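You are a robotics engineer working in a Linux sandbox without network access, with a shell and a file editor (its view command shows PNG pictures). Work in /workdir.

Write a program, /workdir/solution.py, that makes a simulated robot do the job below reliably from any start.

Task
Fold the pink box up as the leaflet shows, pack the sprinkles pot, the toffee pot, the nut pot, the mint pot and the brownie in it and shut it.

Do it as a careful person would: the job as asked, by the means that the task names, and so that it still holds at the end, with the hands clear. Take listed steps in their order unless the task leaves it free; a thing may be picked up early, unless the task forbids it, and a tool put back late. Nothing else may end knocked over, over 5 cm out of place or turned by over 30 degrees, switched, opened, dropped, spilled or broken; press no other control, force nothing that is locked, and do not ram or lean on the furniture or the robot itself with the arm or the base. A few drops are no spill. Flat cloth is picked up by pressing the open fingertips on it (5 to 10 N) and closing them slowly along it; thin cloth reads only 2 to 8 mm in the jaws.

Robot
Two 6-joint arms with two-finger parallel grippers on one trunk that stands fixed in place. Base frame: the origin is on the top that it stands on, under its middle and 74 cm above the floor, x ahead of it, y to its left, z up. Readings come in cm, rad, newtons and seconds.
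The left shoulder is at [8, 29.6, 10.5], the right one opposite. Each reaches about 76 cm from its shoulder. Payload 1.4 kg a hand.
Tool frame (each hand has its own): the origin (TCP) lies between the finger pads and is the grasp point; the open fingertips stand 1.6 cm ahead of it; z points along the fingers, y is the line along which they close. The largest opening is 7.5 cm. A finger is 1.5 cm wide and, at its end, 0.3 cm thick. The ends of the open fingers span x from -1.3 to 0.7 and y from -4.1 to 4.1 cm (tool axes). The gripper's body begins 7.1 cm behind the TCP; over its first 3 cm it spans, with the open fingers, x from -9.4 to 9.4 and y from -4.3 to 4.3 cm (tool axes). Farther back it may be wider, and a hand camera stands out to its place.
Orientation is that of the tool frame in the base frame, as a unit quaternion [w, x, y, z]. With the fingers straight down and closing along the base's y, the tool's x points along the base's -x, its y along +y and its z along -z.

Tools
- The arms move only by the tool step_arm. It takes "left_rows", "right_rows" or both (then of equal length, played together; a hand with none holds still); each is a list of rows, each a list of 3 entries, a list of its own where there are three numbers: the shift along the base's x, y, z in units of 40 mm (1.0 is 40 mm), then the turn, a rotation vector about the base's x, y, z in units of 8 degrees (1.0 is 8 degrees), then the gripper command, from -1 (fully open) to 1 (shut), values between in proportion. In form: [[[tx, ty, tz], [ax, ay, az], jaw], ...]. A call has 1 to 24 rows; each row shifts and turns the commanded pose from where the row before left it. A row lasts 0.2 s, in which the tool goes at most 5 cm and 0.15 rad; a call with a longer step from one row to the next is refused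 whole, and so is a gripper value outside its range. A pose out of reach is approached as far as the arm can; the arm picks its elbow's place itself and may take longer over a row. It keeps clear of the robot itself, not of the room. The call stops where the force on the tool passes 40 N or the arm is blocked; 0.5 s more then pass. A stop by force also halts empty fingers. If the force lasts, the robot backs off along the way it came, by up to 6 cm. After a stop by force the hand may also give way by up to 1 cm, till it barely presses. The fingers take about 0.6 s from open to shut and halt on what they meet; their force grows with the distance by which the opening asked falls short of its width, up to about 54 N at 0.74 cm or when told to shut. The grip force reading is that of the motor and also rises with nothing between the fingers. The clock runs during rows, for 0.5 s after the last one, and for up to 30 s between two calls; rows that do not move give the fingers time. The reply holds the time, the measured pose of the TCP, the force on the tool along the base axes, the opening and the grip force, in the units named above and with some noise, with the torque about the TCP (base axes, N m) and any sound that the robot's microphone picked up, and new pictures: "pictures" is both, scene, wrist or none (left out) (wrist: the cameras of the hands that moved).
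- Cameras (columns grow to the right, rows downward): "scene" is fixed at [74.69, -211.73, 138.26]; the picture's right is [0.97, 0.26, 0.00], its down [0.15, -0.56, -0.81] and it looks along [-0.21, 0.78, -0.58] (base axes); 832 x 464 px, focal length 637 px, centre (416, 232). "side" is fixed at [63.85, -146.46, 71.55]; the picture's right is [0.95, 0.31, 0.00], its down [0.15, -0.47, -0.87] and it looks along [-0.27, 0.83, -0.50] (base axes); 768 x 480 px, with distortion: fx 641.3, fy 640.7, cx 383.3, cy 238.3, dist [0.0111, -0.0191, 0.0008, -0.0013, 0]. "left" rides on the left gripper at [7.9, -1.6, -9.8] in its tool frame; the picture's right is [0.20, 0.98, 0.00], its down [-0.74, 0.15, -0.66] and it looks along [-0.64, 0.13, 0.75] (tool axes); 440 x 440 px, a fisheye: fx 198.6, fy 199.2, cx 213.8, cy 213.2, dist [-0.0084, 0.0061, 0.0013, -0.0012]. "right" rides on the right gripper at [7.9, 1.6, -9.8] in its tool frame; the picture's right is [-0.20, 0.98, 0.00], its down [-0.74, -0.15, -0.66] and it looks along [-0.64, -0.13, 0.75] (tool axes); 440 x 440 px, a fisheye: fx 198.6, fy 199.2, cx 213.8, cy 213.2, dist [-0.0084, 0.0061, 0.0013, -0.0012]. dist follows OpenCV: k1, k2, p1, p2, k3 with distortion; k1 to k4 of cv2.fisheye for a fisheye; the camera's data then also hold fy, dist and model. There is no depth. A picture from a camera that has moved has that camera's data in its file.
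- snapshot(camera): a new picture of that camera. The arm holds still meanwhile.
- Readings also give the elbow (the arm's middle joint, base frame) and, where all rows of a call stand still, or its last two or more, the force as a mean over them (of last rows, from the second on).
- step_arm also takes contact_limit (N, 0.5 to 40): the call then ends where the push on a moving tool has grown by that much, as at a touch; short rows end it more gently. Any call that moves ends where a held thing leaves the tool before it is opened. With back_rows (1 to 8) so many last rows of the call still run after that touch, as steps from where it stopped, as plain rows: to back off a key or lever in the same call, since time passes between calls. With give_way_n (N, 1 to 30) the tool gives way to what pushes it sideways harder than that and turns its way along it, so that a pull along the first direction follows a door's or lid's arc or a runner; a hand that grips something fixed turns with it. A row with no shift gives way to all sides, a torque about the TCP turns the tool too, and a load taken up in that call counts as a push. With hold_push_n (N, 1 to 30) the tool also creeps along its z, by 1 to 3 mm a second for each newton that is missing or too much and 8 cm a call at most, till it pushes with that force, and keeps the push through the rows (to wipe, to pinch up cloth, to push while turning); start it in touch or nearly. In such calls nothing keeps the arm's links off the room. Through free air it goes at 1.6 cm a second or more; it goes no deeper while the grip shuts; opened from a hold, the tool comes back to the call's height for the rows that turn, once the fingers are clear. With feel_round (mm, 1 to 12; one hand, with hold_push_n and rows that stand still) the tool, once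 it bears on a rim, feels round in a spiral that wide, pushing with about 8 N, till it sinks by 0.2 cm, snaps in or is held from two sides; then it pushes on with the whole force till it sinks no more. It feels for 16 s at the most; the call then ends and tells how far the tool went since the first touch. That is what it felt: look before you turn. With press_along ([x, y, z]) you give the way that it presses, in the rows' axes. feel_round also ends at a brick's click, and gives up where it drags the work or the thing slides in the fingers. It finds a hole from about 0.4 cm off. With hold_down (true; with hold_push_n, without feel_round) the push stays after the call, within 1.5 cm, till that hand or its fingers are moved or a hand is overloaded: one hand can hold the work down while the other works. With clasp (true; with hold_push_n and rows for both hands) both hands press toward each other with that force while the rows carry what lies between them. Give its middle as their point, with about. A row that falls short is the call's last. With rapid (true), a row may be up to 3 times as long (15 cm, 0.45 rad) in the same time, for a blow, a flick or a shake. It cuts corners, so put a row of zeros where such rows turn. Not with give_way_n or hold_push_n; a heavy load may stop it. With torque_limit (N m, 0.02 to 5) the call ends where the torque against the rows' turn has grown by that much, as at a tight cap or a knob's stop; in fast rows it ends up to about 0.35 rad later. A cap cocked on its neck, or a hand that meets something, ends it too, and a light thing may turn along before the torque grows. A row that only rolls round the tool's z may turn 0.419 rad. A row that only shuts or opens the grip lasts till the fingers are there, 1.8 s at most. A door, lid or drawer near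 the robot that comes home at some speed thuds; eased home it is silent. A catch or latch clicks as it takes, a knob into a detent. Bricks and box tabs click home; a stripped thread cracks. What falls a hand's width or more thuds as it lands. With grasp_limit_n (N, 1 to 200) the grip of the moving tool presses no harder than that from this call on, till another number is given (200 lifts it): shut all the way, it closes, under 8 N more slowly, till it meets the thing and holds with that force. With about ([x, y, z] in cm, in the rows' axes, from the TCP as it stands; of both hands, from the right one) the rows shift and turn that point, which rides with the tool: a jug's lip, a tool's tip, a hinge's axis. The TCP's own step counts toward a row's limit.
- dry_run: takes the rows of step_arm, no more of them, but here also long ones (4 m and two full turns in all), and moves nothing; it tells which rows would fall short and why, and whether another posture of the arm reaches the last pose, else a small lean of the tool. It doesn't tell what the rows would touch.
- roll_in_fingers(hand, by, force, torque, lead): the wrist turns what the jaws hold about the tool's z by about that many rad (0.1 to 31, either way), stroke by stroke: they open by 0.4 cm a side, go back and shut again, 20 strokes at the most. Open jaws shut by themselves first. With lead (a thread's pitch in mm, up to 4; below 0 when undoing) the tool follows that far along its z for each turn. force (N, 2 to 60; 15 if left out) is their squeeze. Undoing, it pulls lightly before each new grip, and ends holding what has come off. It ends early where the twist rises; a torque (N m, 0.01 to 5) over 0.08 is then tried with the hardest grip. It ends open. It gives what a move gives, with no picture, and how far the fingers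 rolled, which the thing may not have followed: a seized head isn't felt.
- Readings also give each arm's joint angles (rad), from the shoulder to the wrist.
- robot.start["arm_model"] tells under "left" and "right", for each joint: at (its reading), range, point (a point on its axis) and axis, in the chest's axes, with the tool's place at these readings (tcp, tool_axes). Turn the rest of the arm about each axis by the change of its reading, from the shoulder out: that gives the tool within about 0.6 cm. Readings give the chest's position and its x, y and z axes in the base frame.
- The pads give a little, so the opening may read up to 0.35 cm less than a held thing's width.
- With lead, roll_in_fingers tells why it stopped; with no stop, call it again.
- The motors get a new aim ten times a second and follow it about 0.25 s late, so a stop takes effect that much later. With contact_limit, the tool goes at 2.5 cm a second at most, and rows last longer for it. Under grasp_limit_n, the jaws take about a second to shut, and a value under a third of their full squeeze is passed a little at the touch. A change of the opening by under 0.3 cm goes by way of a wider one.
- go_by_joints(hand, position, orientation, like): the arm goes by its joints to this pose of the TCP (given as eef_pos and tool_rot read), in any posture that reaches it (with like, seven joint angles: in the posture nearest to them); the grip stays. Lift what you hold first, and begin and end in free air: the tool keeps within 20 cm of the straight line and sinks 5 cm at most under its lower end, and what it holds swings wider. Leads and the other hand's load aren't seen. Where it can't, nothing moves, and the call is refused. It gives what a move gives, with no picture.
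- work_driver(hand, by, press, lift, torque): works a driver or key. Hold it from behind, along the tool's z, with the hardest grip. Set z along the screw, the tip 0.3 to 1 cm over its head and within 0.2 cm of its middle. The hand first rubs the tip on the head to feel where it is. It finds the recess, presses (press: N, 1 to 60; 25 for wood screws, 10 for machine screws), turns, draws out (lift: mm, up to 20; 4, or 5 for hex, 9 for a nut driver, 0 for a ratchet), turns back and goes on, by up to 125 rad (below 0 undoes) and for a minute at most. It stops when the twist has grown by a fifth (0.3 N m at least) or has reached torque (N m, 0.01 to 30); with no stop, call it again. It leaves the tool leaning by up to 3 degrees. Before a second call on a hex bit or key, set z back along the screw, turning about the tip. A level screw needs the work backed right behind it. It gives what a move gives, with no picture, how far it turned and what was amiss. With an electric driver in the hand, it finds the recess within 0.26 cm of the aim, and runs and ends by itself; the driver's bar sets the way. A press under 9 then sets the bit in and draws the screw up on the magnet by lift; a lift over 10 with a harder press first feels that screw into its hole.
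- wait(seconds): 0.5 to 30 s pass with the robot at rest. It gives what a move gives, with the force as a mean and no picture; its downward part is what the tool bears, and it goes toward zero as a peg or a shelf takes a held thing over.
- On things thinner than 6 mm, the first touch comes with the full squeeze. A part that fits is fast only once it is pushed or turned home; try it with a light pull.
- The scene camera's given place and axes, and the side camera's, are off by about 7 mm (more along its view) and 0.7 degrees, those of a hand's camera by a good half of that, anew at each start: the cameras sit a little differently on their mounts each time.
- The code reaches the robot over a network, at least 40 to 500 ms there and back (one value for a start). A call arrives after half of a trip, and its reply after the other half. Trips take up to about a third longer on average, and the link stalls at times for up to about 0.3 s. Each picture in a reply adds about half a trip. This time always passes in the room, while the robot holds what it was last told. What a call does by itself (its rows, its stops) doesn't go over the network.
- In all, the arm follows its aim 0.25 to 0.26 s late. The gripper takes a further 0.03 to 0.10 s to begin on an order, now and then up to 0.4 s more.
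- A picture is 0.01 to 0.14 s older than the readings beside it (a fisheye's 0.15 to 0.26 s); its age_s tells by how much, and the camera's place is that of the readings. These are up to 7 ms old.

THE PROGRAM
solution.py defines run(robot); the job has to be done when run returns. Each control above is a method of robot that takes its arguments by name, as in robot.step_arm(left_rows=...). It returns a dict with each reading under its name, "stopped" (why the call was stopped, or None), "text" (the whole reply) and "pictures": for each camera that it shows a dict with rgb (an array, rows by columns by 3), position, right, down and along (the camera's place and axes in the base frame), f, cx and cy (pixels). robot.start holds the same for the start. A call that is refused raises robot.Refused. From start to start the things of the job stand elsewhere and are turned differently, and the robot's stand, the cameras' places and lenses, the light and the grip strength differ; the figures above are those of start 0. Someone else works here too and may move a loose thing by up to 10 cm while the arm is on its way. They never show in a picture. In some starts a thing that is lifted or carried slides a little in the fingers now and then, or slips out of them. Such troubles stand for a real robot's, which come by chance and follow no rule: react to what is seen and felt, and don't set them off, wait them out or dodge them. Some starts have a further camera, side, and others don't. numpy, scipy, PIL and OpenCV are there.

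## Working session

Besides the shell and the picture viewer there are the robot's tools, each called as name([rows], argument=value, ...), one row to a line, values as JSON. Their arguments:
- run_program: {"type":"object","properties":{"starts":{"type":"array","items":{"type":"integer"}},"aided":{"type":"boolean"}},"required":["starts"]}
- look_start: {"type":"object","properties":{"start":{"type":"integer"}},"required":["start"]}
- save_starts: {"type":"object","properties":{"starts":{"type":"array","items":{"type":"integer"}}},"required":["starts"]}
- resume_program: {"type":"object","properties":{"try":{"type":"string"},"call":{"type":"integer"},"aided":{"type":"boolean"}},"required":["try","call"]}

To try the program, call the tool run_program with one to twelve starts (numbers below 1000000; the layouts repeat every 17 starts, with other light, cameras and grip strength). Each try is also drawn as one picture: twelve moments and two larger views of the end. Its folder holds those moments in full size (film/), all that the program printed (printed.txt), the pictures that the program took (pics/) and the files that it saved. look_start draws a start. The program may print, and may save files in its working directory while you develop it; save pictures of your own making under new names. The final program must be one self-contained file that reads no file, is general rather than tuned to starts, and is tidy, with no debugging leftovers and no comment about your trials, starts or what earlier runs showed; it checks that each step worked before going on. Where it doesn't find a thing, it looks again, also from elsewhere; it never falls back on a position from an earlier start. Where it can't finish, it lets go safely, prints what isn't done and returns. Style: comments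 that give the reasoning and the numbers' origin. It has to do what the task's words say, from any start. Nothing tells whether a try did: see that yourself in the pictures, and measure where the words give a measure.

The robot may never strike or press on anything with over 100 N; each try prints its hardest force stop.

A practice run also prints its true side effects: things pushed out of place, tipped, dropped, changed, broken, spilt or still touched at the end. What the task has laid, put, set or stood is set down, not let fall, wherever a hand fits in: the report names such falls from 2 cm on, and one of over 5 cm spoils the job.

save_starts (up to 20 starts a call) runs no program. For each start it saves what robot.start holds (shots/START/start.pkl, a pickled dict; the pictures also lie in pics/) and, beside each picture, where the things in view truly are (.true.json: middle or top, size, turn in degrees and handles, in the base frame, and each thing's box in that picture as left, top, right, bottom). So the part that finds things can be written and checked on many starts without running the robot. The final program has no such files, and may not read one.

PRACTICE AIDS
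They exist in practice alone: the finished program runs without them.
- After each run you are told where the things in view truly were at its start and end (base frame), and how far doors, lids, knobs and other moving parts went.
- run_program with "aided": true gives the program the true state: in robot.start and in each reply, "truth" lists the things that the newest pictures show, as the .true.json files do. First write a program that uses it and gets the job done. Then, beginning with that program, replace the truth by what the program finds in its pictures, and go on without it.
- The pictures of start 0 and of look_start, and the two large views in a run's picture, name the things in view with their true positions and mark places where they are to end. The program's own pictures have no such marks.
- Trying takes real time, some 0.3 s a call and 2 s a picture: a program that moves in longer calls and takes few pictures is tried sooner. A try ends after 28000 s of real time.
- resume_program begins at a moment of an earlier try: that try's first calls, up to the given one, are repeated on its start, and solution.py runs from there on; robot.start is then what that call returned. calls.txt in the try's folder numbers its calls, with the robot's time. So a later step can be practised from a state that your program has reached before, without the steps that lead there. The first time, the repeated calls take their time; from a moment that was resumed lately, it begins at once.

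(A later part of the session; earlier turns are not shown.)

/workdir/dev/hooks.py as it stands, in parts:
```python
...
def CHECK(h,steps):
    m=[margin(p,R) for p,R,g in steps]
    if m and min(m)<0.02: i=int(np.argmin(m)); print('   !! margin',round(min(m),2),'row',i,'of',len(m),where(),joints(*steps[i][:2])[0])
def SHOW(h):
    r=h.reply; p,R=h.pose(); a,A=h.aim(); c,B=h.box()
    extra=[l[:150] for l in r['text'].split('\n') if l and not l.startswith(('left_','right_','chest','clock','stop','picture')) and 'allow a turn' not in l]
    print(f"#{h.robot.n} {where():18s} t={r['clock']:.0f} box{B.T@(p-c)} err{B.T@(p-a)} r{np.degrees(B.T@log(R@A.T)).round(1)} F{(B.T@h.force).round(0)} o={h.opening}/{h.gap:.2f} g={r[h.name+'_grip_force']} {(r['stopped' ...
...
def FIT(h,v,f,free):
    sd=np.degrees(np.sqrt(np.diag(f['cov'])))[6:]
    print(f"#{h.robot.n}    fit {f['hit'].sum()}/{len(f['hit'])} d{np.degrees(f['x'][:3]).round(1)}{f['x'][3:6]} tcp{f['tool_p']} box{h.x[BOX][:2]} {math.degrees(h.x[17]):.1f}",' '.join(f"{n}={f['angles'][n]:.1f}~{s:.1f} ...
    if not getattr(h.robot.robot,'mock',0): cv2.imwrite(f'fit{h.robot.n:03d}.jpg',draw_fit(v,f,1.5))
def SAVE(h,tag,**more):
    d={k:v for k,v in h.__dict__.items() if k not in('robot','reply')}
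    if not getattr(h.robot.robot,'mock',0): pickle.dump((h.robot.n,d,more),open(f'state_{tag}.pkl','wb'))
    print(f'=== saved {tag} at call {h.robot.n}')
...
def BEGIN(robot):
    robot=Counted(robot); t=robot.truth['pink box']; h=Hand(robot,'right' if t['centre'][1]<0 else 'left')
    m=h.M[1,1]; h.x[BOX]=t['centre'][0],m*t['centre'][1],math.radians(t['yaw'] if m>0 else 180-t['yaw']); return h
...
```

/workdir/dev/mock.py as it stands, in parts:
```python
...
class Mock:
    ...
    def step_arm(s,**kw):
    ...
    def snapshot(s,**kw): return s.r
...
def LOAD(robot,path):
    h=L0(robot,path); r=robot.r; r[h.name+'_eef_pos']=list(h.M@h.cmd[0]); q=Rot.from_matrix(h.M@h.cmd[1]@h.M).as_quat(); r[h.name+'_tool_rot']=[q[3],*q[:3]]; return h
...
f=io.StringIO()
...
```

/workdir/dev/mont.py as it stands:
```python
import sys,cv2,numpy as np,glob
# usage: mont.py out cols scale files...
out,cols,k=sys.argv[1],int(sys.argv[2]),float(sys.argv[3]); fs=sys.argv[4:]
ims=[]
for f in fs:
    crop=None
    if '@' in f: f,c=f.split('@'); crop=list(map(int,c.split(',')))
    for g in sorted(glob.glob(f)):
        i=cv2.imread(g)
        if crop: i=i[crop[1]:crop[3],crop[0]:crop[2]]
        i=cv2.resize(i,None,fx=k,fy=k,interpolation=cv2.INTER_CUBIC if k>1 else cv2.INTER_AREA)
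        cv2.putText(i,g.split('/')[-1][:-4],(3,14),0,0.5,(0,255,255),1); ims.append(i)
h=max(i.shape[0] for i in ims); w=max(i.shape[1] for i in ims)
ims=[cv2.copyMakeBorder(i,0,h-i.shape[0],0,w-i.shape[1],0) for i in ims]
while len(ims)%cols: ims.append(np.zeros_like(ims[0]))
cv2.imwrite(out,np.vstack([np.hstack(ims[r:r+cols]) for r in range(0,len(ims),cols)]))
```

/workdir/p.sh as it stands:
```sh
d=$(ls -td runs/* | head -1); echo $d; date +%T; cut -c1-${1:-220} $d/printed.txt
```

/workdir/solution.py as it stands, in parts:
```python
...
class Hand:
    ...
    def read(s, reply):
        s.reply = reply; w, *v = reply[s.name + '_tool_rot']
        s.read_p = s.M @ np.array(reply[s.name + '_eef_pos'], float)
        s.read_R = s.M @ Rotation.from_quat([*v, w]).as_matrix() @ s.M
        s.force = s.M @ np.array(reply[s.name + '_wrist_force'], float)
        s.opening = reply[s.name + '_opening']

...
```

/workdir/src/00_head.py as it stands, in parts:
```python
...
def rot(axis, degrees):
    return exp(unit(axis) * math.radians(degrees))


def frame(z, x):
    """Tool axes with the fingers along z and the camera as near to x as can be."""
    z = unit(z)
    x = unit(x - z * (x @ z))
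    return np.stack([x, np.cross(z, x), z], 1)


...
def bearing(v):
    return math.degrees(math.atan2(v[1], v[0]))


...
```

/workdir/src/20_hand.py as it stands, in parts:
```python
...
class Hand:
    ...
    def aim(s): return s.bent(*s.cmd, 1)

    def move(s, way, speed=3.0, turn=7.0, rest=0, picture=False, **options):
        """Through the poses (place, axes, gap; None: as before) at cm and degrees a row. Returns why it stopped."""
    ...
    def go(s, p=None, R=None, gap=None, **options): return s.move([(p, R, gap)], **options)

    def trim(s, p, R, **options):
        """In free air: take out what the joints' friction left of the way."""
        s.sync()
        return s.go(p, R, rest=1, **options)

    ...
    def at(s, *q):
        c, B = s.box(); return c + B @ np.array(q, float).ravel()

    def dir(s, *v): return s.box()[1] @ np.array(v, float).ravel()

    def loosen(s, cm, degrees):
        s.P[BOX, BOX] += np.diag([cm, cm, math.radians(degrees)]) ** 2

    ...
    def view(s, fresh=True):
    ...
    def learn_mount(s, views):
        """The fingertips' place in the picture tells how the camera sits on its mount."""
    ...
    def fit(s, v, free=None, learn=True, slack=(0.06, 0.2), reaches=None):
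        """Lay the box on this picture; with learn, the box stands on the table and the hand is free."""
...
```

```bash
cd /workdir && sh p.sh 170 | head -52
```

```text
runs/015_start3
18:34:03
#1 calibrate:516      t=2 box[-0.06  0.39 12.03] err[-0.06  0.38  0.03] r[ 0.4 -0.4  2.1] F[ 1.  2. -2.] o=7.5/7.50 g=0.0  
#2    fit 329/362 d[-3.7 -2.1 -1.8][-0.11 -0.08  0.49] tcp[-0.02 -0.39 13.  ] box[ 28.55 -39.18] 66.4  | T: BOX [28.0, -39.6, 0.2] 65.0 tilt 0
#3 calibrate:516      t=5 box[  0.06 -11.43   8.  ] err[ 0.06  0.58 -0.  ] r[ 1.2 -0.4  0.4] F[-0.  3. -1.] o=7.5/7.50 g=0.0  
#4    fit 222/259 d[-0.1 -0.3 -0.2][0.19 0.04 0.11] tcp[  0.21 -11.66   8.13] box[ 28.45 -39.04] 65.5  | T: BOX [28.0, -39.6, 0.2] 65.0 tilt 0
#5 calibrate:516      t=8 box[ 5.74 -0.16  5.89] err[-0.26 -0.14 -0.11] r[-0.2  0.9  0.1] F[-1. -2.  0.] o=7.5/7.50 g=0.1  
#6    fit 225/259 d[0.2 0.2 0.1][-0.14  0.08 -0.02] tcp[ 5.65 -0.05  5.85] box[ 28.46 -38.98] 65.1  | T: BOX [28.0, -39.6, 0.2] 65.0 tilt 0
#7 calibrate:516      t=11 box[ 0.13 -8.15  7.08] err[ 0.13 -0.13  0.08] r[-1.  -0.5  1.8] F[ 0.  3. -1.] o=7.5/7.50 g=0.1  
#8    fit 377/404 d[-0.2 -0.2  0.3][-0.02  0.08 -0.05] tcp[ 0.08 -8.08  6.99] box[ 28.65 -39.11] 65.1  | T: BOX [28.0, -39.6, 0.2] 65.0 tilt 0
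#9 calibrate:516      t=16 box[-7.88 -1.89  4.93] err[ 0.12  0.13 -0.08] r[ 0.4 -0.9 -0.5] F[ 1. -2. -0.] o=7.5/7.50 g=0.1  
#10    fit 158/188 d[-0.1 -0.2 -0.1][ 0.14 -0.02 -0.14] tcp[-7.73 -1.99  4.86] box[ 28.51 -39.03] 65.2  | T: BOX [28.0, -39.6, 0.2] 65.0 tilt 0
#11 calibrate:516      t=19 box[-0.21 -8.31  6.13] err[-0.21 -0.3   0.13] r[-1.2  0.3 -1.5] F[-1.  3. -1.] o=7.5/7.50 g=0.1  
#12    fit 238/271 d[-0.3  0.   0. ][ 0.07  0.15 -0.04] tcp[-0.08 -7.97  6.08] box[ 28.72 -39.06] 65.0  | T: BOX [28.0, -39.6, 0.2] 65.0 tilt 0
#13 calibrate:516      t=23 box[-0.26  3.79  4.93] err[-0.27 -0.18 -0.07] r[-0.5  0.5  1.4] F[ 1. -2.  0.] o=7.5/7.50 g=0.0  
#14    fit 262/299 d[-0.  -0.1  0.1][ 0.02  0.03 -0.15] tcp[-0.14  3.87  4.8 ] box[ 28.82 -39.09] 65.1  | T: BOX [28.0, -39.6, 0.2] 65.0 tilt 0
#15 calibrate:516      t=26 box[-0.08 -3.63 17.74] err[-0.08  0.39 -0.26] r[ 1.4 -0.1  0.3] F[ 0. -0. -1.] o=7.5/7.50 g=0.0  
#16    fit 263/314 d[-0.1  0.  -0.1][ 0.01 -0.07  0.04] tcp[-0.06 -3.87 17.98] box[ 28.86 -39.13] 65.1  | T: BOX [28.0, -39.6, 0.2] 65.0 tilt 0
calib [ 0.05 -1.16 -0.51 -1.81 -1.8   2.01  0.08  0.16  0.57  0.14  0.32  0.15] [-0.43 -0.26 -0.03] sd [0.96 0.62 0.65 0.22 0.17 0.41 0.04 0.09 0.21 0.14 0.16 0.31] [0.04
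=== saved cal at call 16
#17 run:526            t=29 box[-0.21  0.51  2.99] err[-0.21  0.08  0.09] r[0.1 0.6 0.4] F[1. 0. 2.] o=0.01/0.00 g=44.2  
#18 run:526            t=30 box[-0.    0.53  2.79] err[-0.01  0.11 -0.11] r[0.2 0.1 0.1] F[-0.  3.  0.] o=0.01/0.00 g=44.0  
#19    fit 236/245 d[0.1 0.  0. ][ 0.02  0.08 -0.  ] tcp[0.02 0.61 2.77] box[ 28.88 -39.12] 65.1  | T: BOX [28.0, -39.6, 0.2] 65.0 tilt 0
#20 run:528            t=32 box[0.03 0.51 2.31] err[0.04 0.06 0.01] r[0.3 0.1 0.1] F[-0. -0.  1.] o=0.01/0.00 g=44.3  
#21 run:528            t=33 box[-0.    0.47  2.16] err[0.01 0.02 0.06] r[ 0.  -0.1 -0.2] F[ 1. -0.  1.] o=0.01/0.00 g=44.2  
#22    fit 230/240 d[0.  0.1 0.1][ 0.04  0.06 -0.01] tcp[0.06 0.47 2.11] box[ 28.88 -39.12] 65.1  | T: BOX [28.0, -39.6, 0.2] 65.0 tilt 0
      tip [0.06 0.02 0.51] [0.06 0.92 0.51]
#23 run:528            t=35 box[0.02 0.44 1.99] err[ 0.03 -0.    0.09] r[ 0.1 -0.2 -0.2] F[0. 0. 4.] o=0.01/0.00 g=44.0  
#24 run:528            t=36 box[0.01 0.46 1.95] err[0.02 0.01 0.25] r[ 0.2 -0.2 -0.2] F[-0. -4. 12.] o=0.01/0.00 g=44.0  
#25    fit 229/237 d[-0.   0.1  0.1][0.09 0.07 0.04] tcp[0.11 0.52 2.  ] box[ 28.88 -39.12] 65.1  | T: BOX [28.0, -39.6, 0.2] 65.0 tilt 0
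      tip [0.11 0.06 0.4 ] [0.11 0.96 0.4 ]
#26 run:528            t=38 box[0.02 0.46 1.92] err[0.03 0.02 0.42] r[ 0.2 -0.2 -0.2] F[-0. -4. 17.] o=0.01/0.00 g=43.4  
#27 run:528            t=38 box[0.03 0.53 1.89] err[0.05 0.09 0.59] r[ 0.4 -0.2 -0.2] F[ 1. -3. 22.] o=0.01/0.00 g=43.7  
#28    fit 227/237 d[-0.2  0.1  0.1][0.07 0.01 0.09] tcp[0.11 0.51 2.  ] box[ 28.88 -39.12] 65.1  | T: BOX [28.0, -39.6, 0.2] 65.0 tilt 0
      tip [0.11 0.05 0.4 ] [0.11 0.95 0.4 ]
#29 run:530            t=40 box[ 0.06 -0.04  5.57] err[ 0.07 -0.48 -0.33] r[-0.9 -0.3 -0.1] F[-0. -0. -1.] o=0.01/0.00 g=43.4  
#30 run:526            t=42 box[  0.22 -13.88   2.62] err[ 0.22  0.17 -0.04] r[ 0.3 -0.6 -0.2] F[-0.  3.  1.] o=0.01/0.00 g=44.0  
#31 run:526            t=44 box[  0.1  -14.06   2.64] err[ 0.1  -0.01 -0.01] r[ 0.1 -0.3 -0.2] F[-1.  2.  0.] o=0.01/0.00 g=43.8  
#32    fit 189/219 d[ 0.1 -0.1 -0.1][0.04 0.05 0.05] tcp[  0.13 -14.     2.67] box[ 28.87 -39.1 ] 65.1  | T: BOX [28.0, -39.6, 0.2] 65.0 tilt 0
#33 run:528            t=45 box[  0.12 -14.13   2.21] err[ 0.12 -0.06  0.15] r[ 0.1 -0.2 -0.4] F[0. 0. 1.] o=0.01/0.00 g=43.3  
#34 run:528            t=46 box[  0.11 -14.18   2.04] err[ 0.11 -0.11  0.19] r[-0.1 -0.2 -0.3] F[-0.  0.  6.] o=0.01/0.00 g=43.8  
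#35    fit 178/209 d[ 0.  -0.1 -0. ][0.06 0.03 0.05] tcp[  0.17 -14.15   2.08] box[ 28.87 -39.1 ] 65.1  | T: BOX [28.0, -39.6, 0.2] 65.0 tilt 0
      tip [  0.17 -15.13   0.73] [  0.18 -14.28   0.42]
#36 run:528            t=48 box[  0.09 -14.17   1.99] err[ 0.09 -0.1   0.34] r[-0.  -0.2 -0.3] F[ 0.  1. 10.] o=0.01/0.00 g=43.6  
#37 run:528            t=49 box[  0.09 -14.19   1.95] err[ 0.09 -0.12  0.5 ] r[ 0.  -0.2 -0.3] F[ 1.  2. 12.] o=0.01/0.00 g=43.8  
#38    fit 181/210 d[ 0.  -0.  -0.1][0.06 0.01 0.11] tcp[  0.15 -14.17   2.05] box[ 28.87 -39.1 ] 65.1  | T: BOX [28.0, -39.6, 0.2] 65.0 tilt 0
      tip [  0.15 -15.15   0.7 ] [  0.15 -14.3    0.39]
#39 run:528            t=51 box[  0.05 -14.15   1.87] err[ 0.05 -0.09  0.62] r[-0.1 -0.3 -0.4] F[ 0.  2. 17.] o=0.01/0.00 g=44.3  
#40 run:528            t=52 box[  0.07 -14.16   1.83] err[ 0.08 -0.09  0.78] r[ 0.1 -0.2 -0.3] F[ 0.  3. 18.] o=0.01/0.00 g=43.8  
#41    fit 181/208 d[-0.1 -0.1 -0.1][ 0.03 -0.    0.19] tcp[  0.11 -14.16   2.02] box[ 28.87 -39.1 ] 65.1  | T: BOX [28.0, -39.6, 0.2] 65.0 tilt 0, top=0.7
      tip [  0.11 -15.13   0.68] [  0.12 -14.29   0.37]
#42 run:530            t=54 box[  0.08 -14.76   5.46] err[ 0.08 -0.69 -0.2 ] r[-1.5 -0.4 -0.4] F[ 0. -0. -1.] o=0.01/0.00 g=43.7  
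```

```bash
cd /workdir
cat > dev/common.py <<'E'
def down(h,pitch=0,lean=0,roll=0):
    """fingers down, camera toward the lid; pitch: tips away from the lid; lean: tips toward box +x"""
    return rot(h.dir(0,-1,0),lean)@rot(h.dir(-1,0,0),pitch)@frame(-Z,h.dir(Y))@rot(Z,roll)
def calibrate(h):
    views=[]
    for x,y,z,pi,le,ro in [(0,0,12,5,0,0),(0,-12,8,20,0,0),(6,0,6,10,25,0),(0,-8,7,5,0,70),(-8,-2,5,25,-25,0),(0,-8,6,10,0,-60),(0,4,5,-10,0,0),(0,-4,18,30,0,0)]:
        h.go(h.at(x,y,z),down(h,pi,le,ro),rest=0)
        v=h.view(); views.append(v)
        if len(views)==1: h.learn_mount(views)
        h.fit(v)
    h.learn_mount(views)
REACH=1.7
class Crease:
    """o: point on the table under the crease; u: outward; cam: side of the camera"""
    def __init__(s,o,u,cam,pitch=0):
        s.o,s.u,s.cam,s.pitch=o,u,cam,pitch; s.axis=np.cross(u,Z)
    def R(s,lean): return rot(s.axis,lean)@rot(np.cross(Z,s.cam),s.pitch)@frame(-Z,s.cam)
    def pose(s,u,z,lean,gap,finger=-1):
        """the tip of the inner (-1) or outer (1) finger has its inner face at u and its lowest point at z"""
        R=s.R(lean); y=rot(s.axis,lean)@s.u
        tip=s.o+u*s.u+Z*(z+0.45*abs(R[2,0])+max(0,-0.3*finger*y[2]))
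        return tip-finger*gap/2*y-REACH*R[:,2],R,gap
def pinch(h,c,r,to=45,a=1.5,press=0.5,grip=18):
    g=r+a+0.7
    P=c.pose(-a,0.3+0.8,-3,g); h.go(P[0]+3*Z,P[1],g); h.go(*P,speed=1.5); h.trim(*P[:2]); h.fit(h.view())
    h.go(*c.pose(-a,0.3-press,-3,g),speed=0.5)
    h.go(*c.pose(-a,0.3-press,-3,r+a)[:2],r+a-0.8,grasp_limit_n=grip,rest=2)
    way=[]
    for th in np.arange(5,to+1,5):
        d=np.array([r*math.cos(math.radians(th))+a,r*math.sin(math.radians(th))-0.3]); g=np.linalg.norm(d)
        way.append((*c.pose(-a,0.3-press,bearing(d),g)[:2],g-0.8))
    for k in range(0,len(way),3):
        h.move(way[k:k+3],turn=3,picture=True); h.fit(h.view(False),{c.name:20},learn=False,slack=(0.5,2))
    h.go(None,None,min(7.5,g+1.0),rest=2); h.go(h.aim()[0]+1.5*Z)
E
cat > dev/e3.py <<'E'
def run(robot):
    h=LOAD(robot,'015_start3/state_cal.pkl')
    c=Crease(h.at(8.65,-2,0),h.dir(X),h.dir(Y),20); c.name='sideR'
    pinch(h,c,5.15)
    h.go(h.at(6,-2,7),down(h,10)); h.loosen(.5,2); h.angles['sideR']=25; h.fit(h.view(),{'sideR':15})
    SAVE(h,'a')
E
cat > b.sh <<'E'
cat src/[0-8]*.py dev/hooks.py dev/common.py $1 > solution.py
E
sh b.sh dev/e3.py; python3 dev/mock.py 3; grep -n "^ *1[5-7]" runs/015_start3/calls.txt | cut -c1-150
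```

```text
15:15 25.8 s step_arm
16:16 26.6 s step_arm
17:17 29.2 s step_armTraceback (most recent call last):
  File "/workdir/dev/mock.py", line 33, in <module>
    with contextlib.redirect_stdout(f): solution.run(Mock(int(sys.argv[1]),list(map(float,sys.argv[2:])) or None))
                                        ~~~~~~~~~~~~^^^^^^^^^^^^^^^^^^^^^^^^^^^^^^^^^^^^^^^^^^^^^^^^^^^^^^^^^^^^^^
  File "/workdir/solution.py", line 545, in run
    h=LOAD(robot,'015_start3/state_cal.pkl')
  File "/workdir/dev/mock.py", line 29, in LOAD
    h=L0(robot,path); r=robot.r; r[h.name+'_eef_pos']=list(h.M@h.cmd[0]); q=Rot.from_matrix(h.M@h.cmd[1]@h.M).as_quat(); r[h.name+'_tool_rot']=[q[3],*q[:3]]; return h
  File "/workdir/solution.py", line 504, in LOAD
    n,d,more=pickle.load(open('/workdir/runs/'+path,'rb')); h=Hand(Counted(robot,n),d['name']); h.__dict__.update(d); return h
                         ~~~~^^^^^^^^^^^^^^^^^^^^^^^^^^^^
FileNotFoundError: [Errno 2] No such file or directory: '/workdir/runs/015_start3/state_cal.pkl'
```

```bash
cd /workdir && ls runs/015_start3 runs/015_start3/pics | head -50; find / -name "state_cal*" 2>/dev/null
```

```text
runs/015_start3:
calls.txt
film
film.png
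pics
printed.txt
solution.py

runs/015_start3/pics:
000_left.json
000_left.png
000_right.json
000_right.png
000_scene.json
000_scene.png
000_side.json
000_side.png
002_right.json
002_right.png
004_right.json
004_right.png
007_right.json
007_right.png
010_right.json
010_right.png
012_right.json
012_right.png
015_right.json
015_right.png
018_right.json
018_right.png
020_right.json
020_right.png
024_right.json
024_right.png
027_right.json
027_right.png
031_right.json
031_right.png
034_right.json
034_right.png
039_right.json
039_right.png
043_right.json
043_right.png
046_right.json
046_right.png
050_right.json
050_right.png
055_right.json
```

```bash
cd /workdir && python3 - <<'E'
s=open('dev/hooks.py').read()
s=s.replace("not getattr(h.robot.robot,'mock',0)","type(h.robot.robot).__name__!='Mock'")
s=s.replace("pickle.load(open('/workdir/runs/'+path,'rb'))","pickle.loads(bytes.fromhex(STATES[path]))")
open('dev/hooks.py','w').write(s)
E
cat > b.sh <<'E'
cat src/[0-8]*.py dev/hooks.py dev/common.py $1 > solution.py
python3 - $1 <<'P'
import re,sys
open('solution.py','a').write('\nSTATES='+repr({p:open('runs/'+p,'rb').read().hex() for p in re.findall(r"LOAD\(robot,'([^']+)'",open(sys.argv[1]).read())})+'\n')
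P
E
sed -i "s/h=LOAD(robot,'015_start3\/state_cal.pkl')/h=BEGIN(robot); calibrate(h); SAVE(h,'cal')/" dev/e3.py; sh b.sh dev/e3.py; python3 dev/mock.py 3
```

```text
mock done
```

run_program(starts=[3], aided=true)

```text
start 3: the program ran to its end; ended at 47 s after 29 calls; force stops 0; side effects: none; picture: runs/016_start3/film.png
truly, at the start (base frame, cm): pink box middle [28.0, -39.6, 0.2], turned 65.0 degrees; sprinkles pot middle [63.9, -45.2, 1.4], turned -133.0 degrees; pink box inside top [27.8, -39.6, 0.3], turned 65.0 degrees; toffee pot middle [25.9, -4.9, 1.4], turned -165.0 degrees; nut pot middle [50.9, -29.2, 1.4], turned 129.0 degrees; mint pot middle [53.1, -51.7, 1.4], turned 152.0 degrees; brownie middle [54.9, -60.0, 1.2], turned -46.0 degrees; pink box left side middle [23.2, -49.8, 0.2], turned to 0.0 degrees (shut 90.0, open 0.0); pink box left back ear middle [12.6, -44.8, 0.2], turned to 0.0 degrees (shut 90.0, open 0.0); black shaft seal middle [28.3, 15.6, 0.7], turned -43.0 degrees; pink box left front ear middle [33.8, -54.8, 0.2], turned to -0.0 degrees (shut 90.0, open 0.0); pink box back wall middle [17.4, -34.6, 0.2], turned to -0.0 degrees (shut 90.0, open 0.0); pink box left lid wing middle [2.6, -39.0, 0.2], turned to 0.0 degrees (shut 90.0, open 0.0); pink box front wall middle [38.6, -44.6, 0.2], turned to -0.0 degrees (shut 90.0, open 0.0); pink box lid middle [7.2, -29.9, 0.2], turned to 0.0 degrees (shut 90.0, open 0.0); pink box wall top middle [41.2, -45.9, 0.2], turned to -0.0 degrees (shut 90.0, open 0.0)
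truly, at the end (base frame, cm): pink box middle [28.2, -39.5, 0.2], turned 65.0 degrees; sprinkles pot middle [63.9, -45.2, 1.4], turned -133.0 degrees; pink box inside top [28.0, -39.4, 0.3], turned 65.0 degrees; toffee pot middle [25.9, -4.9, 1.4], turned -165.0 degrees; nut pot middle [50.9, -29.2, 1.4], turned 129.0 degrees; mint pot middle [53.1, -51.7, 1.4], turned 152.0 degrees; brownie middle [54.9, -60.0, 1.2], turned -46.0 degrees; pink box right side middle [33.0, -29.3, 0.2], turned to 0.1 degrees (shut 90.0, open 0.0); pink box right front ear middle [43.6, -34.3, 0.2], turned to 0.0 degrees (shut 90.0, open 0.0); pink box front wall middle [38.8, -44.5, 0.2], turned to 0.0 degrees (shut 90.0, open 0.0); pink box wall top middle [41.4, -45.7, 0.2], turned to -0.0 degrees (shut 90.0, open 0.0); pink box right back ear middle [22.4, -24.4, 0.2], turned to 0.0 degrees (shut 90.0, open 0.0); pink box back wall middle [17.6, -34.5, 0.2], turned to -0.0 degrees (shut 90.0, open 0.0); pink box inner wall middle [44.0, -46.9, 0.2], turned to -0.0 degrees (shut 90.0, open 0.0); pink box left side middle [23.4, -49.6, 0.2], turned to 0.0 degrees (shut 90.0, open 0.0); black shaft seal middle [28.3, 15.6, 0.7], turned -43.0 degrees
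truly, parts that move: pink box left side turns from 90 (shut) to 0 (open) degrees: 0 at the start, 0 to 0 on the way, 0 at the end; pink box left back ear turns from 90 (shut) to 0 (open) degrees: 0 at the start, 0 to 0 on the way, 0 at the end; pink box left front ear turns from 90 (shut) to 0 (open) degrees: -0 at the start, -0 to -0 on the way, -0 at the end; pink box back wall turns from 90 (shut) to 0 (open) degrees: -0 at the start, -0 to 0.1 on the way, -0 at the end; pink box left lid wing turns from 90 (shut) to 0 (open) degrees: 0 at the start, 0 to 0 on the way, 0 at the end; pink box front wall turns from 90 (shut) to 0 (open) degrees: -0 at the start, -0 to -0 on the way, 0 at the end; pink box lid turns from 90 (shut) to 0 (open) degrees: 0 at the start, 0 to 0 on the way, 0 at the end; pink box wall top turns from 90 (shut) to 0 (open) degrees: -0 at the start, -0 to -0 on the way, -0 at the end
65.0 tilt 0
#15 calibrate:516      t=26 box[ 0.   -3.65 17.69] err[ 0.    0.37 -0.31] r[ 1.5 -0.   0.4] F[-0.  0. -1.] o=7.5/7.50 g=0.0  
#16    fit 263/315 d[-0.1  0.  -0.1][ 0.   -0.08  0.04] tcp[-0.02 -3.88 17.88] box[ 28.82 -39.11] 65.1  | T: BOX [28.0, -39.6, 0.2] 65.0 tilt 0
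=== saved cal at call 16
#17 pinch:534          t=29 box[10.86 -1.02  5.77] err[-0.06  0.42  0.1 ] r[0.9 0.1 1.5] F[-0. -0.  2.] o=7.5/7.35 g=0.1  
#18 pinch:534          t=30 box[10.77 -1.06  2.73] err[-0.15  0.38  0.07] r[0.7 0.2 0.7] F[-1. -0.  1.] o=7.5/7.35 g=0.1  
#19 pinch:534          t=31 box[11.03 -1.53  2.55] err[ 0.11 -0.09 -0.12] r[-0.2 -0.2 -0.2] F[-1.  1.  1.] o=7.5/7.35 g=0.1  
#20    fit 224/256 d[-0.   0.2  0. ][0.16 0.04 0.  ] tcp[11.17 -1.51  2.56] box[ 29.02 -39.19] 65.3  | T: BOX [28.0, -39.6, 0.2] 65.0 tilt 0
#21 pinch:535          t=33 box[11.06 -1.36  1.89] err[ 0.16 -0.11  0.52] r[-0.4 -0.3 -0.2] F[-2.  4. 22.] o=7.46/7.35 g=0.2  
#22 pinch:536          t=35 box[10.89 -1.49  1.86] err[ 0.33 -0.24  0.48] r[-0.5 -0.9 -0.5] F[ 2.  4. 19.] o=6.1/5.85 g=11.3  
#23 pinch:542          t=37 box[10.49 -1.5   2.49] err[ 0.36 -0.26  0.39] r[-0.3 -0.7 -0.6] F[ 3.  3. 17.] o=5.95/5.76 g=9.3  
#23    fit 167/196 d[-0.4  0.4 -0.2][-0.08  0.1   0.06] tcp[10.33 -1.45  2.63] box[ 29.02 -39.19] 65.3 sideR=14.2~1.0 | T: BOX [28.1, -39.5, 0.2] 65.0 tilt 0, sideR=14.1
#24 pinch:542          t=39 box[ 9.99 -1.53  3.08] err[ 0.43 -0.29  0.39] r[-0.3 -1.2 -1.5] F[-1.  1. 13.] o=5.65/5.58 g=0.2  
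#24    fit 182/193 d[-0.3  0.  -0.5][-0.16  0.08  0.04] tcp[ 9.72 -1.5   3.17] box[ 29.02 -39.19] 65.3 sideR=0.3~1.1 | T: BOX [28.2, -39.4, 0.2] 65.0 tilt 0
#25 pinch:542          t=42 box[ 9.36 -1.63  3.47] err[ 0.52 -0.39  0.36] r[ 0.4 -1.7 -1.1] F[0. 1. 6.] o=5.33/5.33 g=0.1  
#25    fit 204/234 d[-0.3  0.1 -0.5][-0.25  0.11 -0.03] tcp[ 9.01 -1.57  3.48] box[ 29.02 -39.19] 65.3 sideR=-0.4~0.8 | T: BOX [28.2, -39.4, 0.2] 65.0 tilt 0
#26 pinch:543          t=43 box[ 9.81 -1.58  3.93] err[ 0.96 -0.33  0.81] r[ 0.3 -3.7 -0.6] F[ 0.  3. 12.] o=7.13/7.13 g=0.0  
#27 pinch:543          t=44 box[ 9.24 -1.85  4.61] err[ 0.4  -0.57 -0.03] r[-0.4 -1.2 -0.8] F[-0.  0. -2.] o=7.17/7.13 g=0.1  
#28 run:548            t=46 box[ 6.53 -2.71  6.87] err[ 0.52 -0.69 -0.14] r[-1.6 -1.9 -0.3] F[-1.  2. -1.] o=7.17/7.13 g=0.0  
#29    fit 224/286 d[ 0.   0.1 -0.5][-0.22  0.06  0.  ] tcp[ 5.85 -2.3   6.88] box[ 29.23 -39.  ] 65.7 sideR=21.6~11.8 | T: BOX [28.2, -39.5, 0.2] 65.0 tilt 0
=== saved a at call 29
```

```bash
cd /workdir && python3 - <<'E'
s=open('dev/common.py').read()
s=s[:s.index('def pinch')]
s+='''def pinch(h,c,r,to=45,a=1.7,press=0.75,grip=18,pre=0.8,every=2,step=4):
    g=min(7.5,r+a+0.6)
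    P=c.pose(-a,0.3+0.8,-2.5,g); h.go(P[0]+3*Z,P[1],g); h.go(*P,speed=1.5); h.trim(*P[:2]); h.fit(h.view())
    h.go(*c.pose(-a,0.3-press,-2,g),speed=0.5)
    h.go(*c.pose(-a-pre,0.3-press,-1,r+a)[:2],r+a-2,grasp_limit_n=grip,rest=2)
    way=[]
    for th in np.arange(step,to+1,step):
        d=np.array([r*math.cos(math.radians(th))+a,r*math.sin(math.radians(th))-0.3]); g=np.linalg.norm(d)
        way.append((*c.pose(-a-pre,0.3-press,bearing(d)+1.5,g)[:2],g-2))
    for k in range(0,len(way),every):
        h.move(way[k:k+every],turn=2,picture=True); h.angles[c.name]=step*(k+every); f=h.fit(h.view(False),{c.name:20},learn=False,slack=(0.5,2))
        R=f['tool_R']; print('        tips',[f['tool_p']+R@[0,sg*h.opening/2,1.7] for sg in (-1,1)],'lean',round(math.degrees(math.asin(R[2,1])),1))
    h.go(None,None,min(7.5,g+1.0),rest=2,grasp_limit_n=200); h.go(h.aim()[0]+1.5*Z)
'''
open('dev/common.py','w').write(s)
E
cat > dev/e3.py <<'E'
def run(robot):
    h=LOAD(robot,'016_start3/state_cal.pkl')
    c=Crease(h.at(8.65,-2,0),h.dir(X),h.dir(Y),20); c.name='sideR'
    pinch(h,c,5.15,to=48)
    h.go(h.at(6,-2,7),down(h,10)); h.loosen(.5,2); h.angles['sideR']=25; h.fit(h.view(),{'sideR':15})
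    SAVE(h,'a')
E
sh b.sh dev/e3.py; python3 dev/mock.py 3
```

```text
mock done
```

resume_program(try="016_start3", call=16, aided=true)

```text
start 3: the program ran to its end; ended at 51 s after 16 calls; force stops 0; side effects: none; picture: runs/017_start3/film.png
truly, at the start (base frame, cm): pink box middle [28.0, -39.6, 0.2], turned 65.0 degrees; sprinkles pot middle [63.9, -45.2, 1.4], turned -133.0 degrees; pink box inside top [27.8, -39.6, 0.3], turned 65.0 degrees; toffee pot middle [25.9, -4.9, 1.4], turned -165.0 degrees; nut pot middle [50.9, -29.2, 1.4], turned 129.0 degrees; mint pot middle [53.1, -51.7, 1.4], turned 152.0 degrees; brownie middle [54.9, -60.0, 1.2], turned -46.0 degrees; pink box left side middle [23.2, -49.8, 0.2], turned to 0.0 degrees (shut 90.0, open 0.0); pink box left back ear middle [12.6, -44.8, 0.2], turned to 0.0 degrees (shut 90.0, open 0.0); black shaft seal middle [28.3, 15.6, 0.7], turned -43.0 degrees; pink box left front ear middle [33.8, -54.8, 0.2], turned to -0.0 degrees (shut 90.0, open 0.0); pink box back wall middle [17.4, -34.6, 0.2], turned to -0.0 degrees (shut 90.0, open 0.0); pink box left lid wing middle [2.6, -39.0, 0.2], turned to 0.0 degrees (shut 90.0, open 0.0); pink box front wall middle [38.6, -44.6, 0.2], turned to -0.0 degrees (shut 90.0, open 0.0); pink box lid middle [7.2, -29.9, 0.2], turned to 0.0 degrees (shut 90.0, open 0.0); pink box wall top middle [41.2, -45.9, 0.2], turned to -0.0 degrees (shut 90.0, open 0.0)
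truly, at the end (base frame, cm): pink box middle [28.0, -39.7, 0.2], turned 64.0 degrees; sprinkles pot middle [63.9, -45.2, 1.4], turned -133.0 degrees; pink box inside top [27.9, -39.7, 0.3], turned 64.0 degrees; toffee pot middle [25.9, -4.9, 1.4], turned -165.0 degrees; nut pot middle [50.9, -29.2, 1.4], turned 129.0 degrees; mint pot middle [53.1, -51.7, 1.4], turned 152.0 degrees; brownie middle [54.9, -60.0, 1.2], turned -46.0 degrees; pink box right side middle [32.9, -29.6, 0.2], turned to 0.1 degrees (shut 90.0, open 0.0); pink box right front ear middle [43.5, -34.7, 0.2], turned to 0.1 degrees (shut 90.0, open 0.0); pink box front wall middle [38.6, -44.8, 0.2], turned to 0.0 degrees (shut 90.0, open 0.0); pink box wall top middle [41.2, -46.0, 0.2], turned to -0.0 degrees (shut 90.0, open 0.0); pink box right back ear middle [22.3, -24.6, 0.2], turned to 0.1 degrees (shut 90.0, open 0.0); pink box back wall middle [17.4, -34.7, 0.2], turned to -0.0 degrees (shut 90.0, open 0.0); pink box inner wall middle [43.8, -47.3, 0.2], turned to -0.0 degrees (shut 90.0, open 0.0); pink box left side middle [23.2, -49.9, 0.2], turned to 0.0 degrees (shut 90.0, open 0.0); black shaft seal middle [28.3, 15.6, 0.7], turned -43.0 degrees
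truly, parts that move: pink box left side turns from 90 (shut) to 0 (open) degrees: 0 at the start, 0 to 0 on the way, 0 at the end; pink box left back ear turns from 90 (shut) to 0 (open) degrees: 0 at the start, 0 to 0 on the way, 0 at the end; pink box left front ear turns from 90 (shut) to 0 (open) degrees: -0 at the start, -0 to -0 on the way, -0 at the end; pink box back wall turns from 90 (shut) to 0 (open) degrees: -0 at the start, -0 to 0.1 on the way, -0 at the end; pink box left lid wing turns from 90 (shut) to 0 (open) degrees: 0 at the start, 0 to 0 on the way, 0 at the end; pink box front wall turns from 90 (shut) to 0 (open) degrees: -0 at the start, -0 to -0 on the way, 0 at the end; pink box lid turns from 90 (shut) to 0 (open) degrees: 0 at the start, 0 to 0 on the way, 0 at the end; pink box wall top turns from 90 (shut) to 0 (open) degrees: -0 at the start, -0 to -0 on the way, -0 at the end
28.1, -39.5, 0.2] 65.0 tilt 0
        tips [array([ 7.3 , -2.15,  0.56]), array([12.09, -2.3 ,  1.  ])] lean 5.2
#24 pinch:542          t=38 box[ 9.37 -1.62  2.45] err[ 0.21 -0.31  0.47] r[-0.6 -0.8 -1.6] F[ 0.  4. 20.] o=4.79/4.74 g=0.1  
#24    fit 178/186 d[-0.4  0.1 -0.3][-0.04  0.08  0.06] tcp[ 9.25 -1.59  2.59] box[ 28.96 -39.16] 65.3 sideR=0.2~1.5 | T: BOX [28.1, -39.5, 0.2] 65.0 tilt 0
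        tips [array([ 7.22, -2.13,  0.55]), array([11.9 , -2.28,  1.53])] lean 11.8
#25 pinch:542          t=40 box[ 9.13 -1.63  2.72] err[ 0.28 -0.32  0.42] r[-0.2 -1.1 -1.7] F[-2.  3. 18.] o=4.71/4.65 g=0.0  
#25    fit 169/177 d[-0.3  0.4 -0.5][-0.03  0.06  0.07] tcp[ 8.96 -1.6   2.84] box[ 28.96 -39.16] 65.3 sideR=0.6~1.3 | T: BOX [28.1, -39.5, 0.2] 65.0 tilt 0
        tips [array([ 7.19, -2.13,  0.6 ]), array([11.67, -2.3 ,  2.05])] lean 17.9
#26 pinch:542          t=42 box[ 8.93 -1.67  2.95] err[ 0.42 -0.37  0.37] r[-0.3 -1.6 -1.6] F[-1.  4. 11.] o=4.59/4.54 g=0.0  
#26    fit 179/189 d[-0.3  0.1 -0.6][-0.18  0.09  0.03] tcp[ 8.64 -1.62  3.03] box[ 28.96 -39.16] 65.3 sideR=0.0~1.0 | T: BOX [28.2, -39.4, 0.2] 65.0 tilt 0
        tips [array([ 7.21, -2.17,  0.62]), array([11.37, -2.32,  2.56])] lean 24.9
#27 pinch:542          t=44 box[ 8.62 -1.71  3.18] err[ 0.48 -0.4   0.37] r[-0.1 -2.1 -1.2] F[2. 1. 5.] o=4.48/4.40 g=0.0  
#27    fit 177/203 d[-0.2  0.1 -0.5][-0.18  0.14 -0.  ] tcp[ 8.34 -1.6   3.21] box[ 28.96 -39.16] 65.3 sideR=0.1~0.8 | T: BOX [28.2, -39.4, 0.2] 65.0 tilt 0
        tips [array([ 7.25, -2.16,  0.67]), array([11.07, -2.27,  3.02])] lean 31.6
#28 pinch:542          t=46 box[ 8.14 -1.73  3.28] err[ 0.4  -0.43  0.3 ] r[-0.2 -1.5 -1.3] F[2. 0. 3.] o=4.34/4.24 g=0.1  
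#28    fit 90/133 d[ 0.   0.1 -0.5][0.01 0.03 0.01] tcp[ 8.04 -1.73  3.28] box[ 28.96 -39.16] 65.3 sideR=73.1~9.0 | T: BOX [28.1, -39.6, 0.2] 65.0 tilt 0
        tips [array([ 7.26, -2.3 ,  0.7 ]), array([10.71, -2.4 ,  3.33])] lean 37.3
#29 pinch:544          t=48 box[ 8.94 -1.7   4.09] err[ 1.2  -0.38  1.09] r[-0.2 -4.7 -0.6] F[-0.  2. 13.] o=7.15/7.24 g=0.1  
#30 pinch:544          t=49 box[ 8.09 -1.9   4.47] err[ 0.36 -0.56 -0.03] r[-0.3 -1.1 -1.2] F[-0. -0. -1.] o=7.23/7.24 g=0.0  
#31 run:549            t=50 box[ 6.5  -2.68  6.94] err[ 0.49 -0.66 -0.07] r[-1.6 -1.7  0.1] F[-1.  3. -2.] o=7.23/7.24 g=0.0  
#32    fit 261/285 d[0.  0.1 0.2][0.04 0.11 0.  ] tcp[ 6.19 -2.34  6.94] box[ 29.   -39.26] 65.1 sideR=-0.2~0.9 | T: BOX [28.0, -39.7, 0.2] 64.0 tilt 0
=== saved a at call 32
```

```bash
cd /workdir && sh p.sh 200 | head -12; python3 dev/mont.py pics/m.png 3 1.0 'runs/017_start3/fit02[0345].jpg' 'runs/016_start3/fit02[34].jpg'
```

```text
runs/017_start3
18:39:17
#17 pinch:534          t=28 box[10.59 -1.12  5.73] err[-0.16  0.32  0.03] r[0.8 0.1 1.4] F[ 0. -0.  0.] o=7.5/7.45 g=0.0  
#18 pinch:534          t=30 box[10.68 -1.11  2.76] err[-0.07  0.33  0.07] r[0.8 0.1 0.7] F[-1.  0.  1.] o=7.5/7.45 g=0.0  
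#19 pinch:534          t=31 box[10.82 -1.55  2.73] err[ 0.07 -0.11  0.03] r[-0.4 -0.3  0.1] F[-1. -1.  0.] o=7.5/7.45 g=0.1  
#20    fit 225/258 d[-0.1  0.2 -0.1][0.12 0.01 0.03] tcp[10.89 -1.55  2.77] box[ 28.96 -39.16] 65.3  | T: BOX [28.0, -39.6, 0.2] 65.0 tilt 0
#21 pinch:535          t=33 box[10.69 -1.36  1.7 ] err[-0.04 -0.05  0.52] r[-0.3  0.2  0. ] F[-3.  3. 24.] o=7.48/7.45 g=0.0  
#22 pinch:536          t=35 box[ 9.98 -1.48  1.73] err[ 0.37 -0.17  0.48] r[-0.6 -1.  -1.3] F[ 1.  5. 22.] o=5.9/4.85 g=4.0  
#23 pinch:542          t=36 box[ 9.56 -1.6   2.12] err[ 0.15 -0.29  0.49] r[-0.8 -0.7 -1.5] F[ 3.  5. 24.] o=4.81/4.81 g=0.2  
#23    fit 184/200 d[-0.5  0.5 -0.4][0.14 0.06 0.13] tcp[ 9.57 -1.6   2.36] box[ 28.96 -39.16] 65.3 sideR=0.6~1.8 | T: BOX [28.1, -39.5, 0.2] 65.0 tilt 0
        tips [array([ 7.3 , -2.15,  0.56]), array([12.09, -2.3 ,  1.  ])] lean 5.2
#24 pinch:542          t=38 box[ 9.37 -1.62  2.45] err[ 0.21 -0.31  0.47] r[-0.6 -0.8 -1.6] F[ 0.  4. 20.] o=4.79/4.74 g=0.1  
```

View /workdir/pics/m.png

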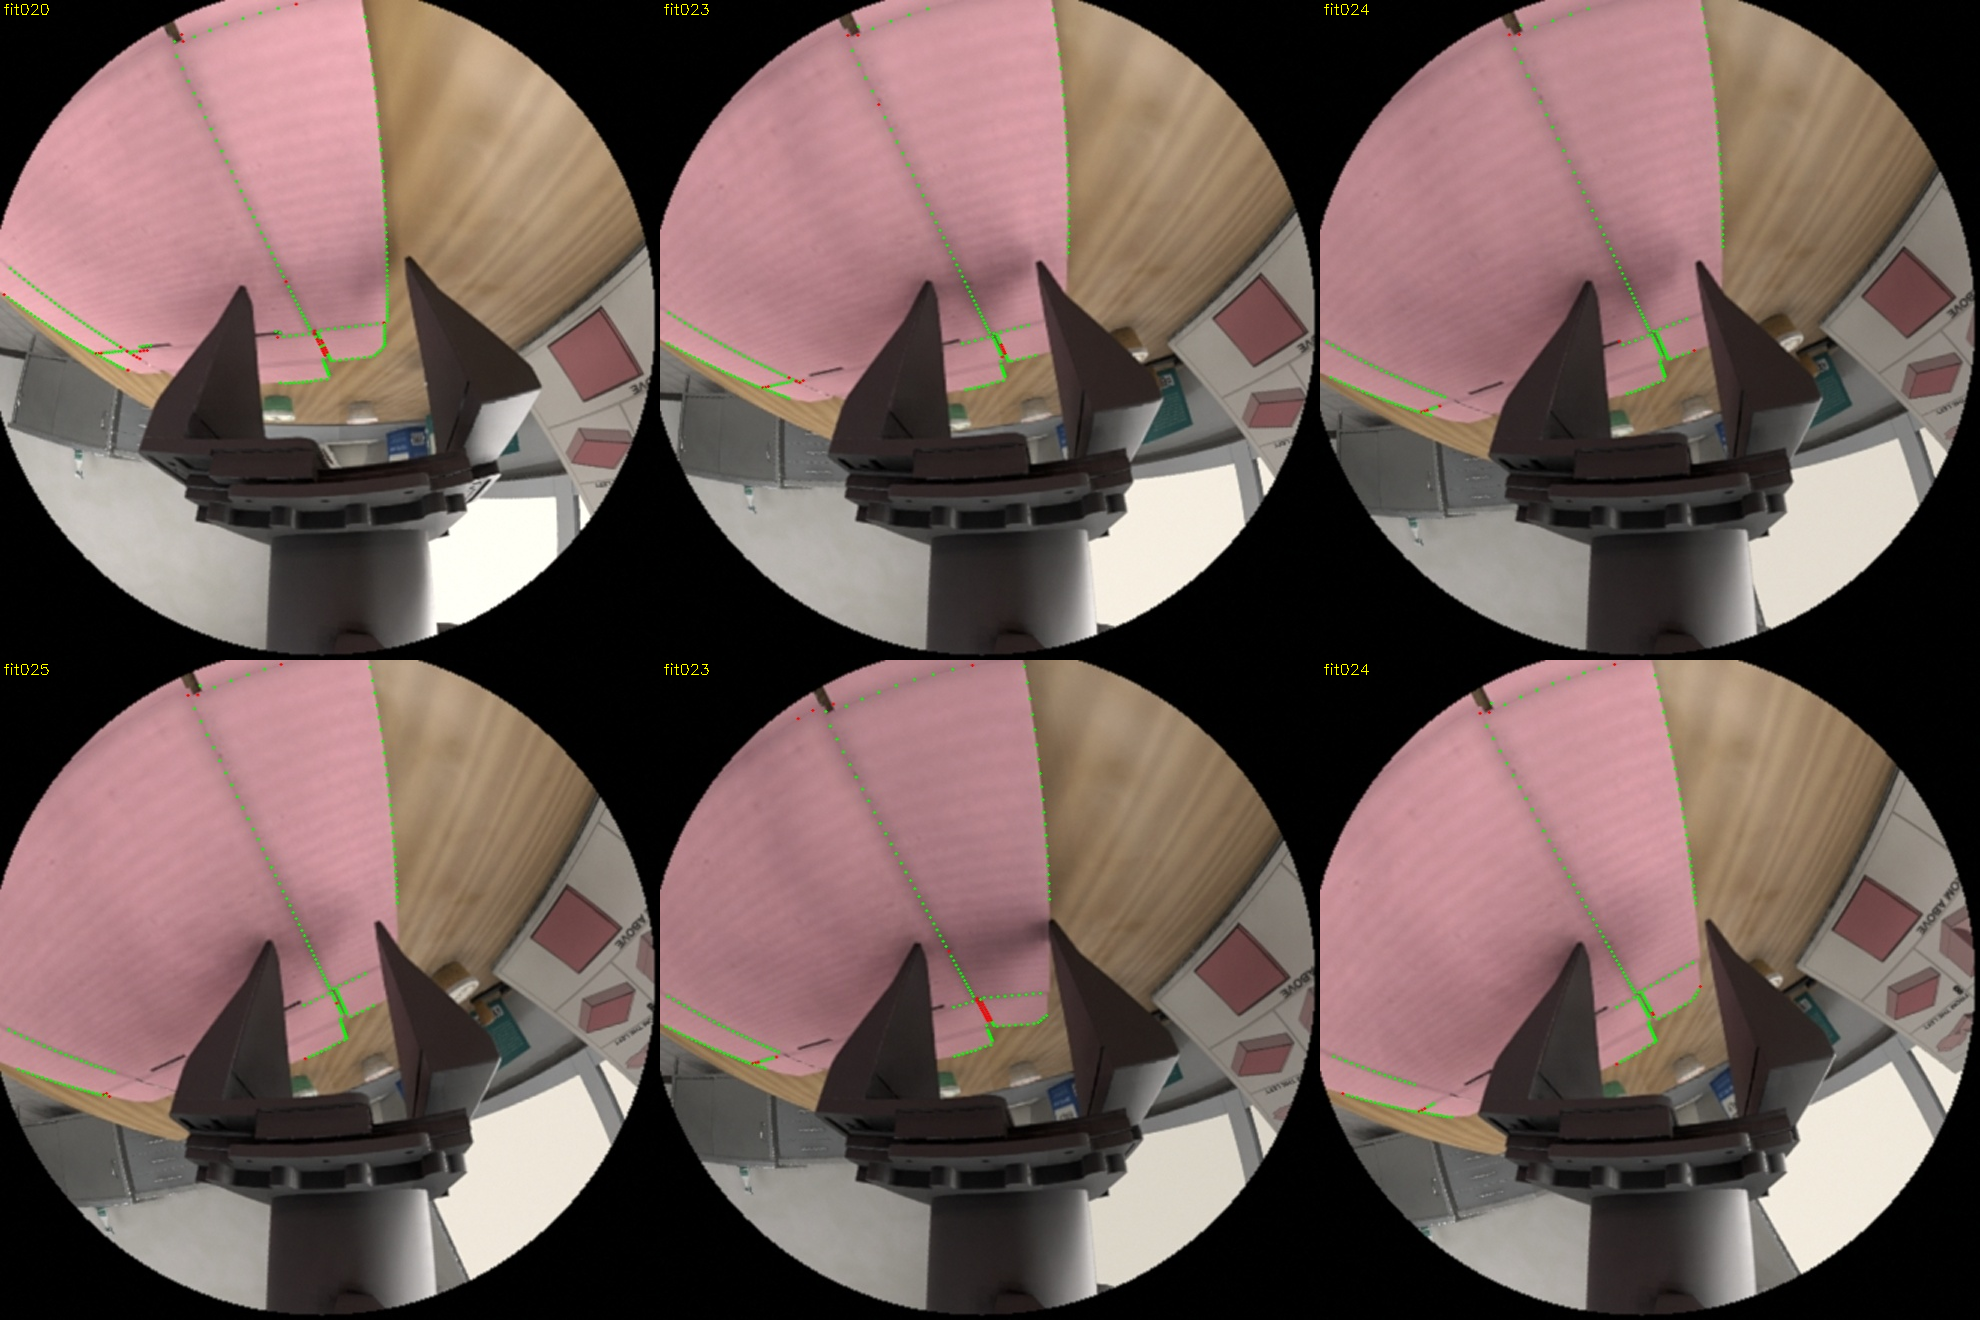

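```bash
cd /workdir && python3 - <<'E'
s=open('dev/common.py').read()
s=s[:s.index('def pinch')]
s+='''def tips(h,f):
    R=f['tool_R']; print('        tips',*[f['tool_p']+R@[0,sg*h.opening/2,1.7] for sg in (-1,1)],'lean',round(math.degrees(math.asin(R[2,1])),1))
def pinch(h,c,r,to=45,a0=1.7,press=0.8,grip=22,pre=0.8,every=2,step=4):
    g=min(7.5,r+a0+0.6)
    P=c.pose(-a0,0.3+1.0,-4,g); h.go(P[0]+3*Z,P[1],g); h.go(*P,speed=1.5); h.trim(*P[:2]); h.fit(h.view())
    h.go(*c.pose(-a0,0.3-press+0.1,-4,g),speed=0.5)
    h.go(*c.pose(-a0,0.3-press+0.1,-4,r+a0)[:2],r+a0-0.7,grasp_limit_n=grip,rest=2)
    way=[]
    for th in np.arange(step,to+1,step):
        a=np.interp(th,[0,20],[a0,0.1])
        d=np.array([r*math.cos(math.radians(th))+a,r*math.sin(math.radians(th))-0.3]); g=np.linalg.norm(d)
        way.append((*c.pose(-a-pre*min(1,th/8),0.3-press,bearing(d),g)[:2],g-np.interp(th,[0,20],[0.7,1.2])))
    for k in range(0,len(way),every):
        h.move(way[k:k+every],turn=2,picture=True); h.angles[c.name]=step*(k+every); f=h.fit(h.view(False),{c.name:20},learn=False,slack=(0.5,2)); tips(h,f)
    h.go(None,None,min(7.5,g+1.0),rest=2,grasp_limit_n=200); h.go(h.aim()[0]+1.5*Z)
'''
open('dev/common.py','w').write(s)
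E
sh b.sh dev/e3.py; python3 dev/mock.py 3
```

```text
mock done
```

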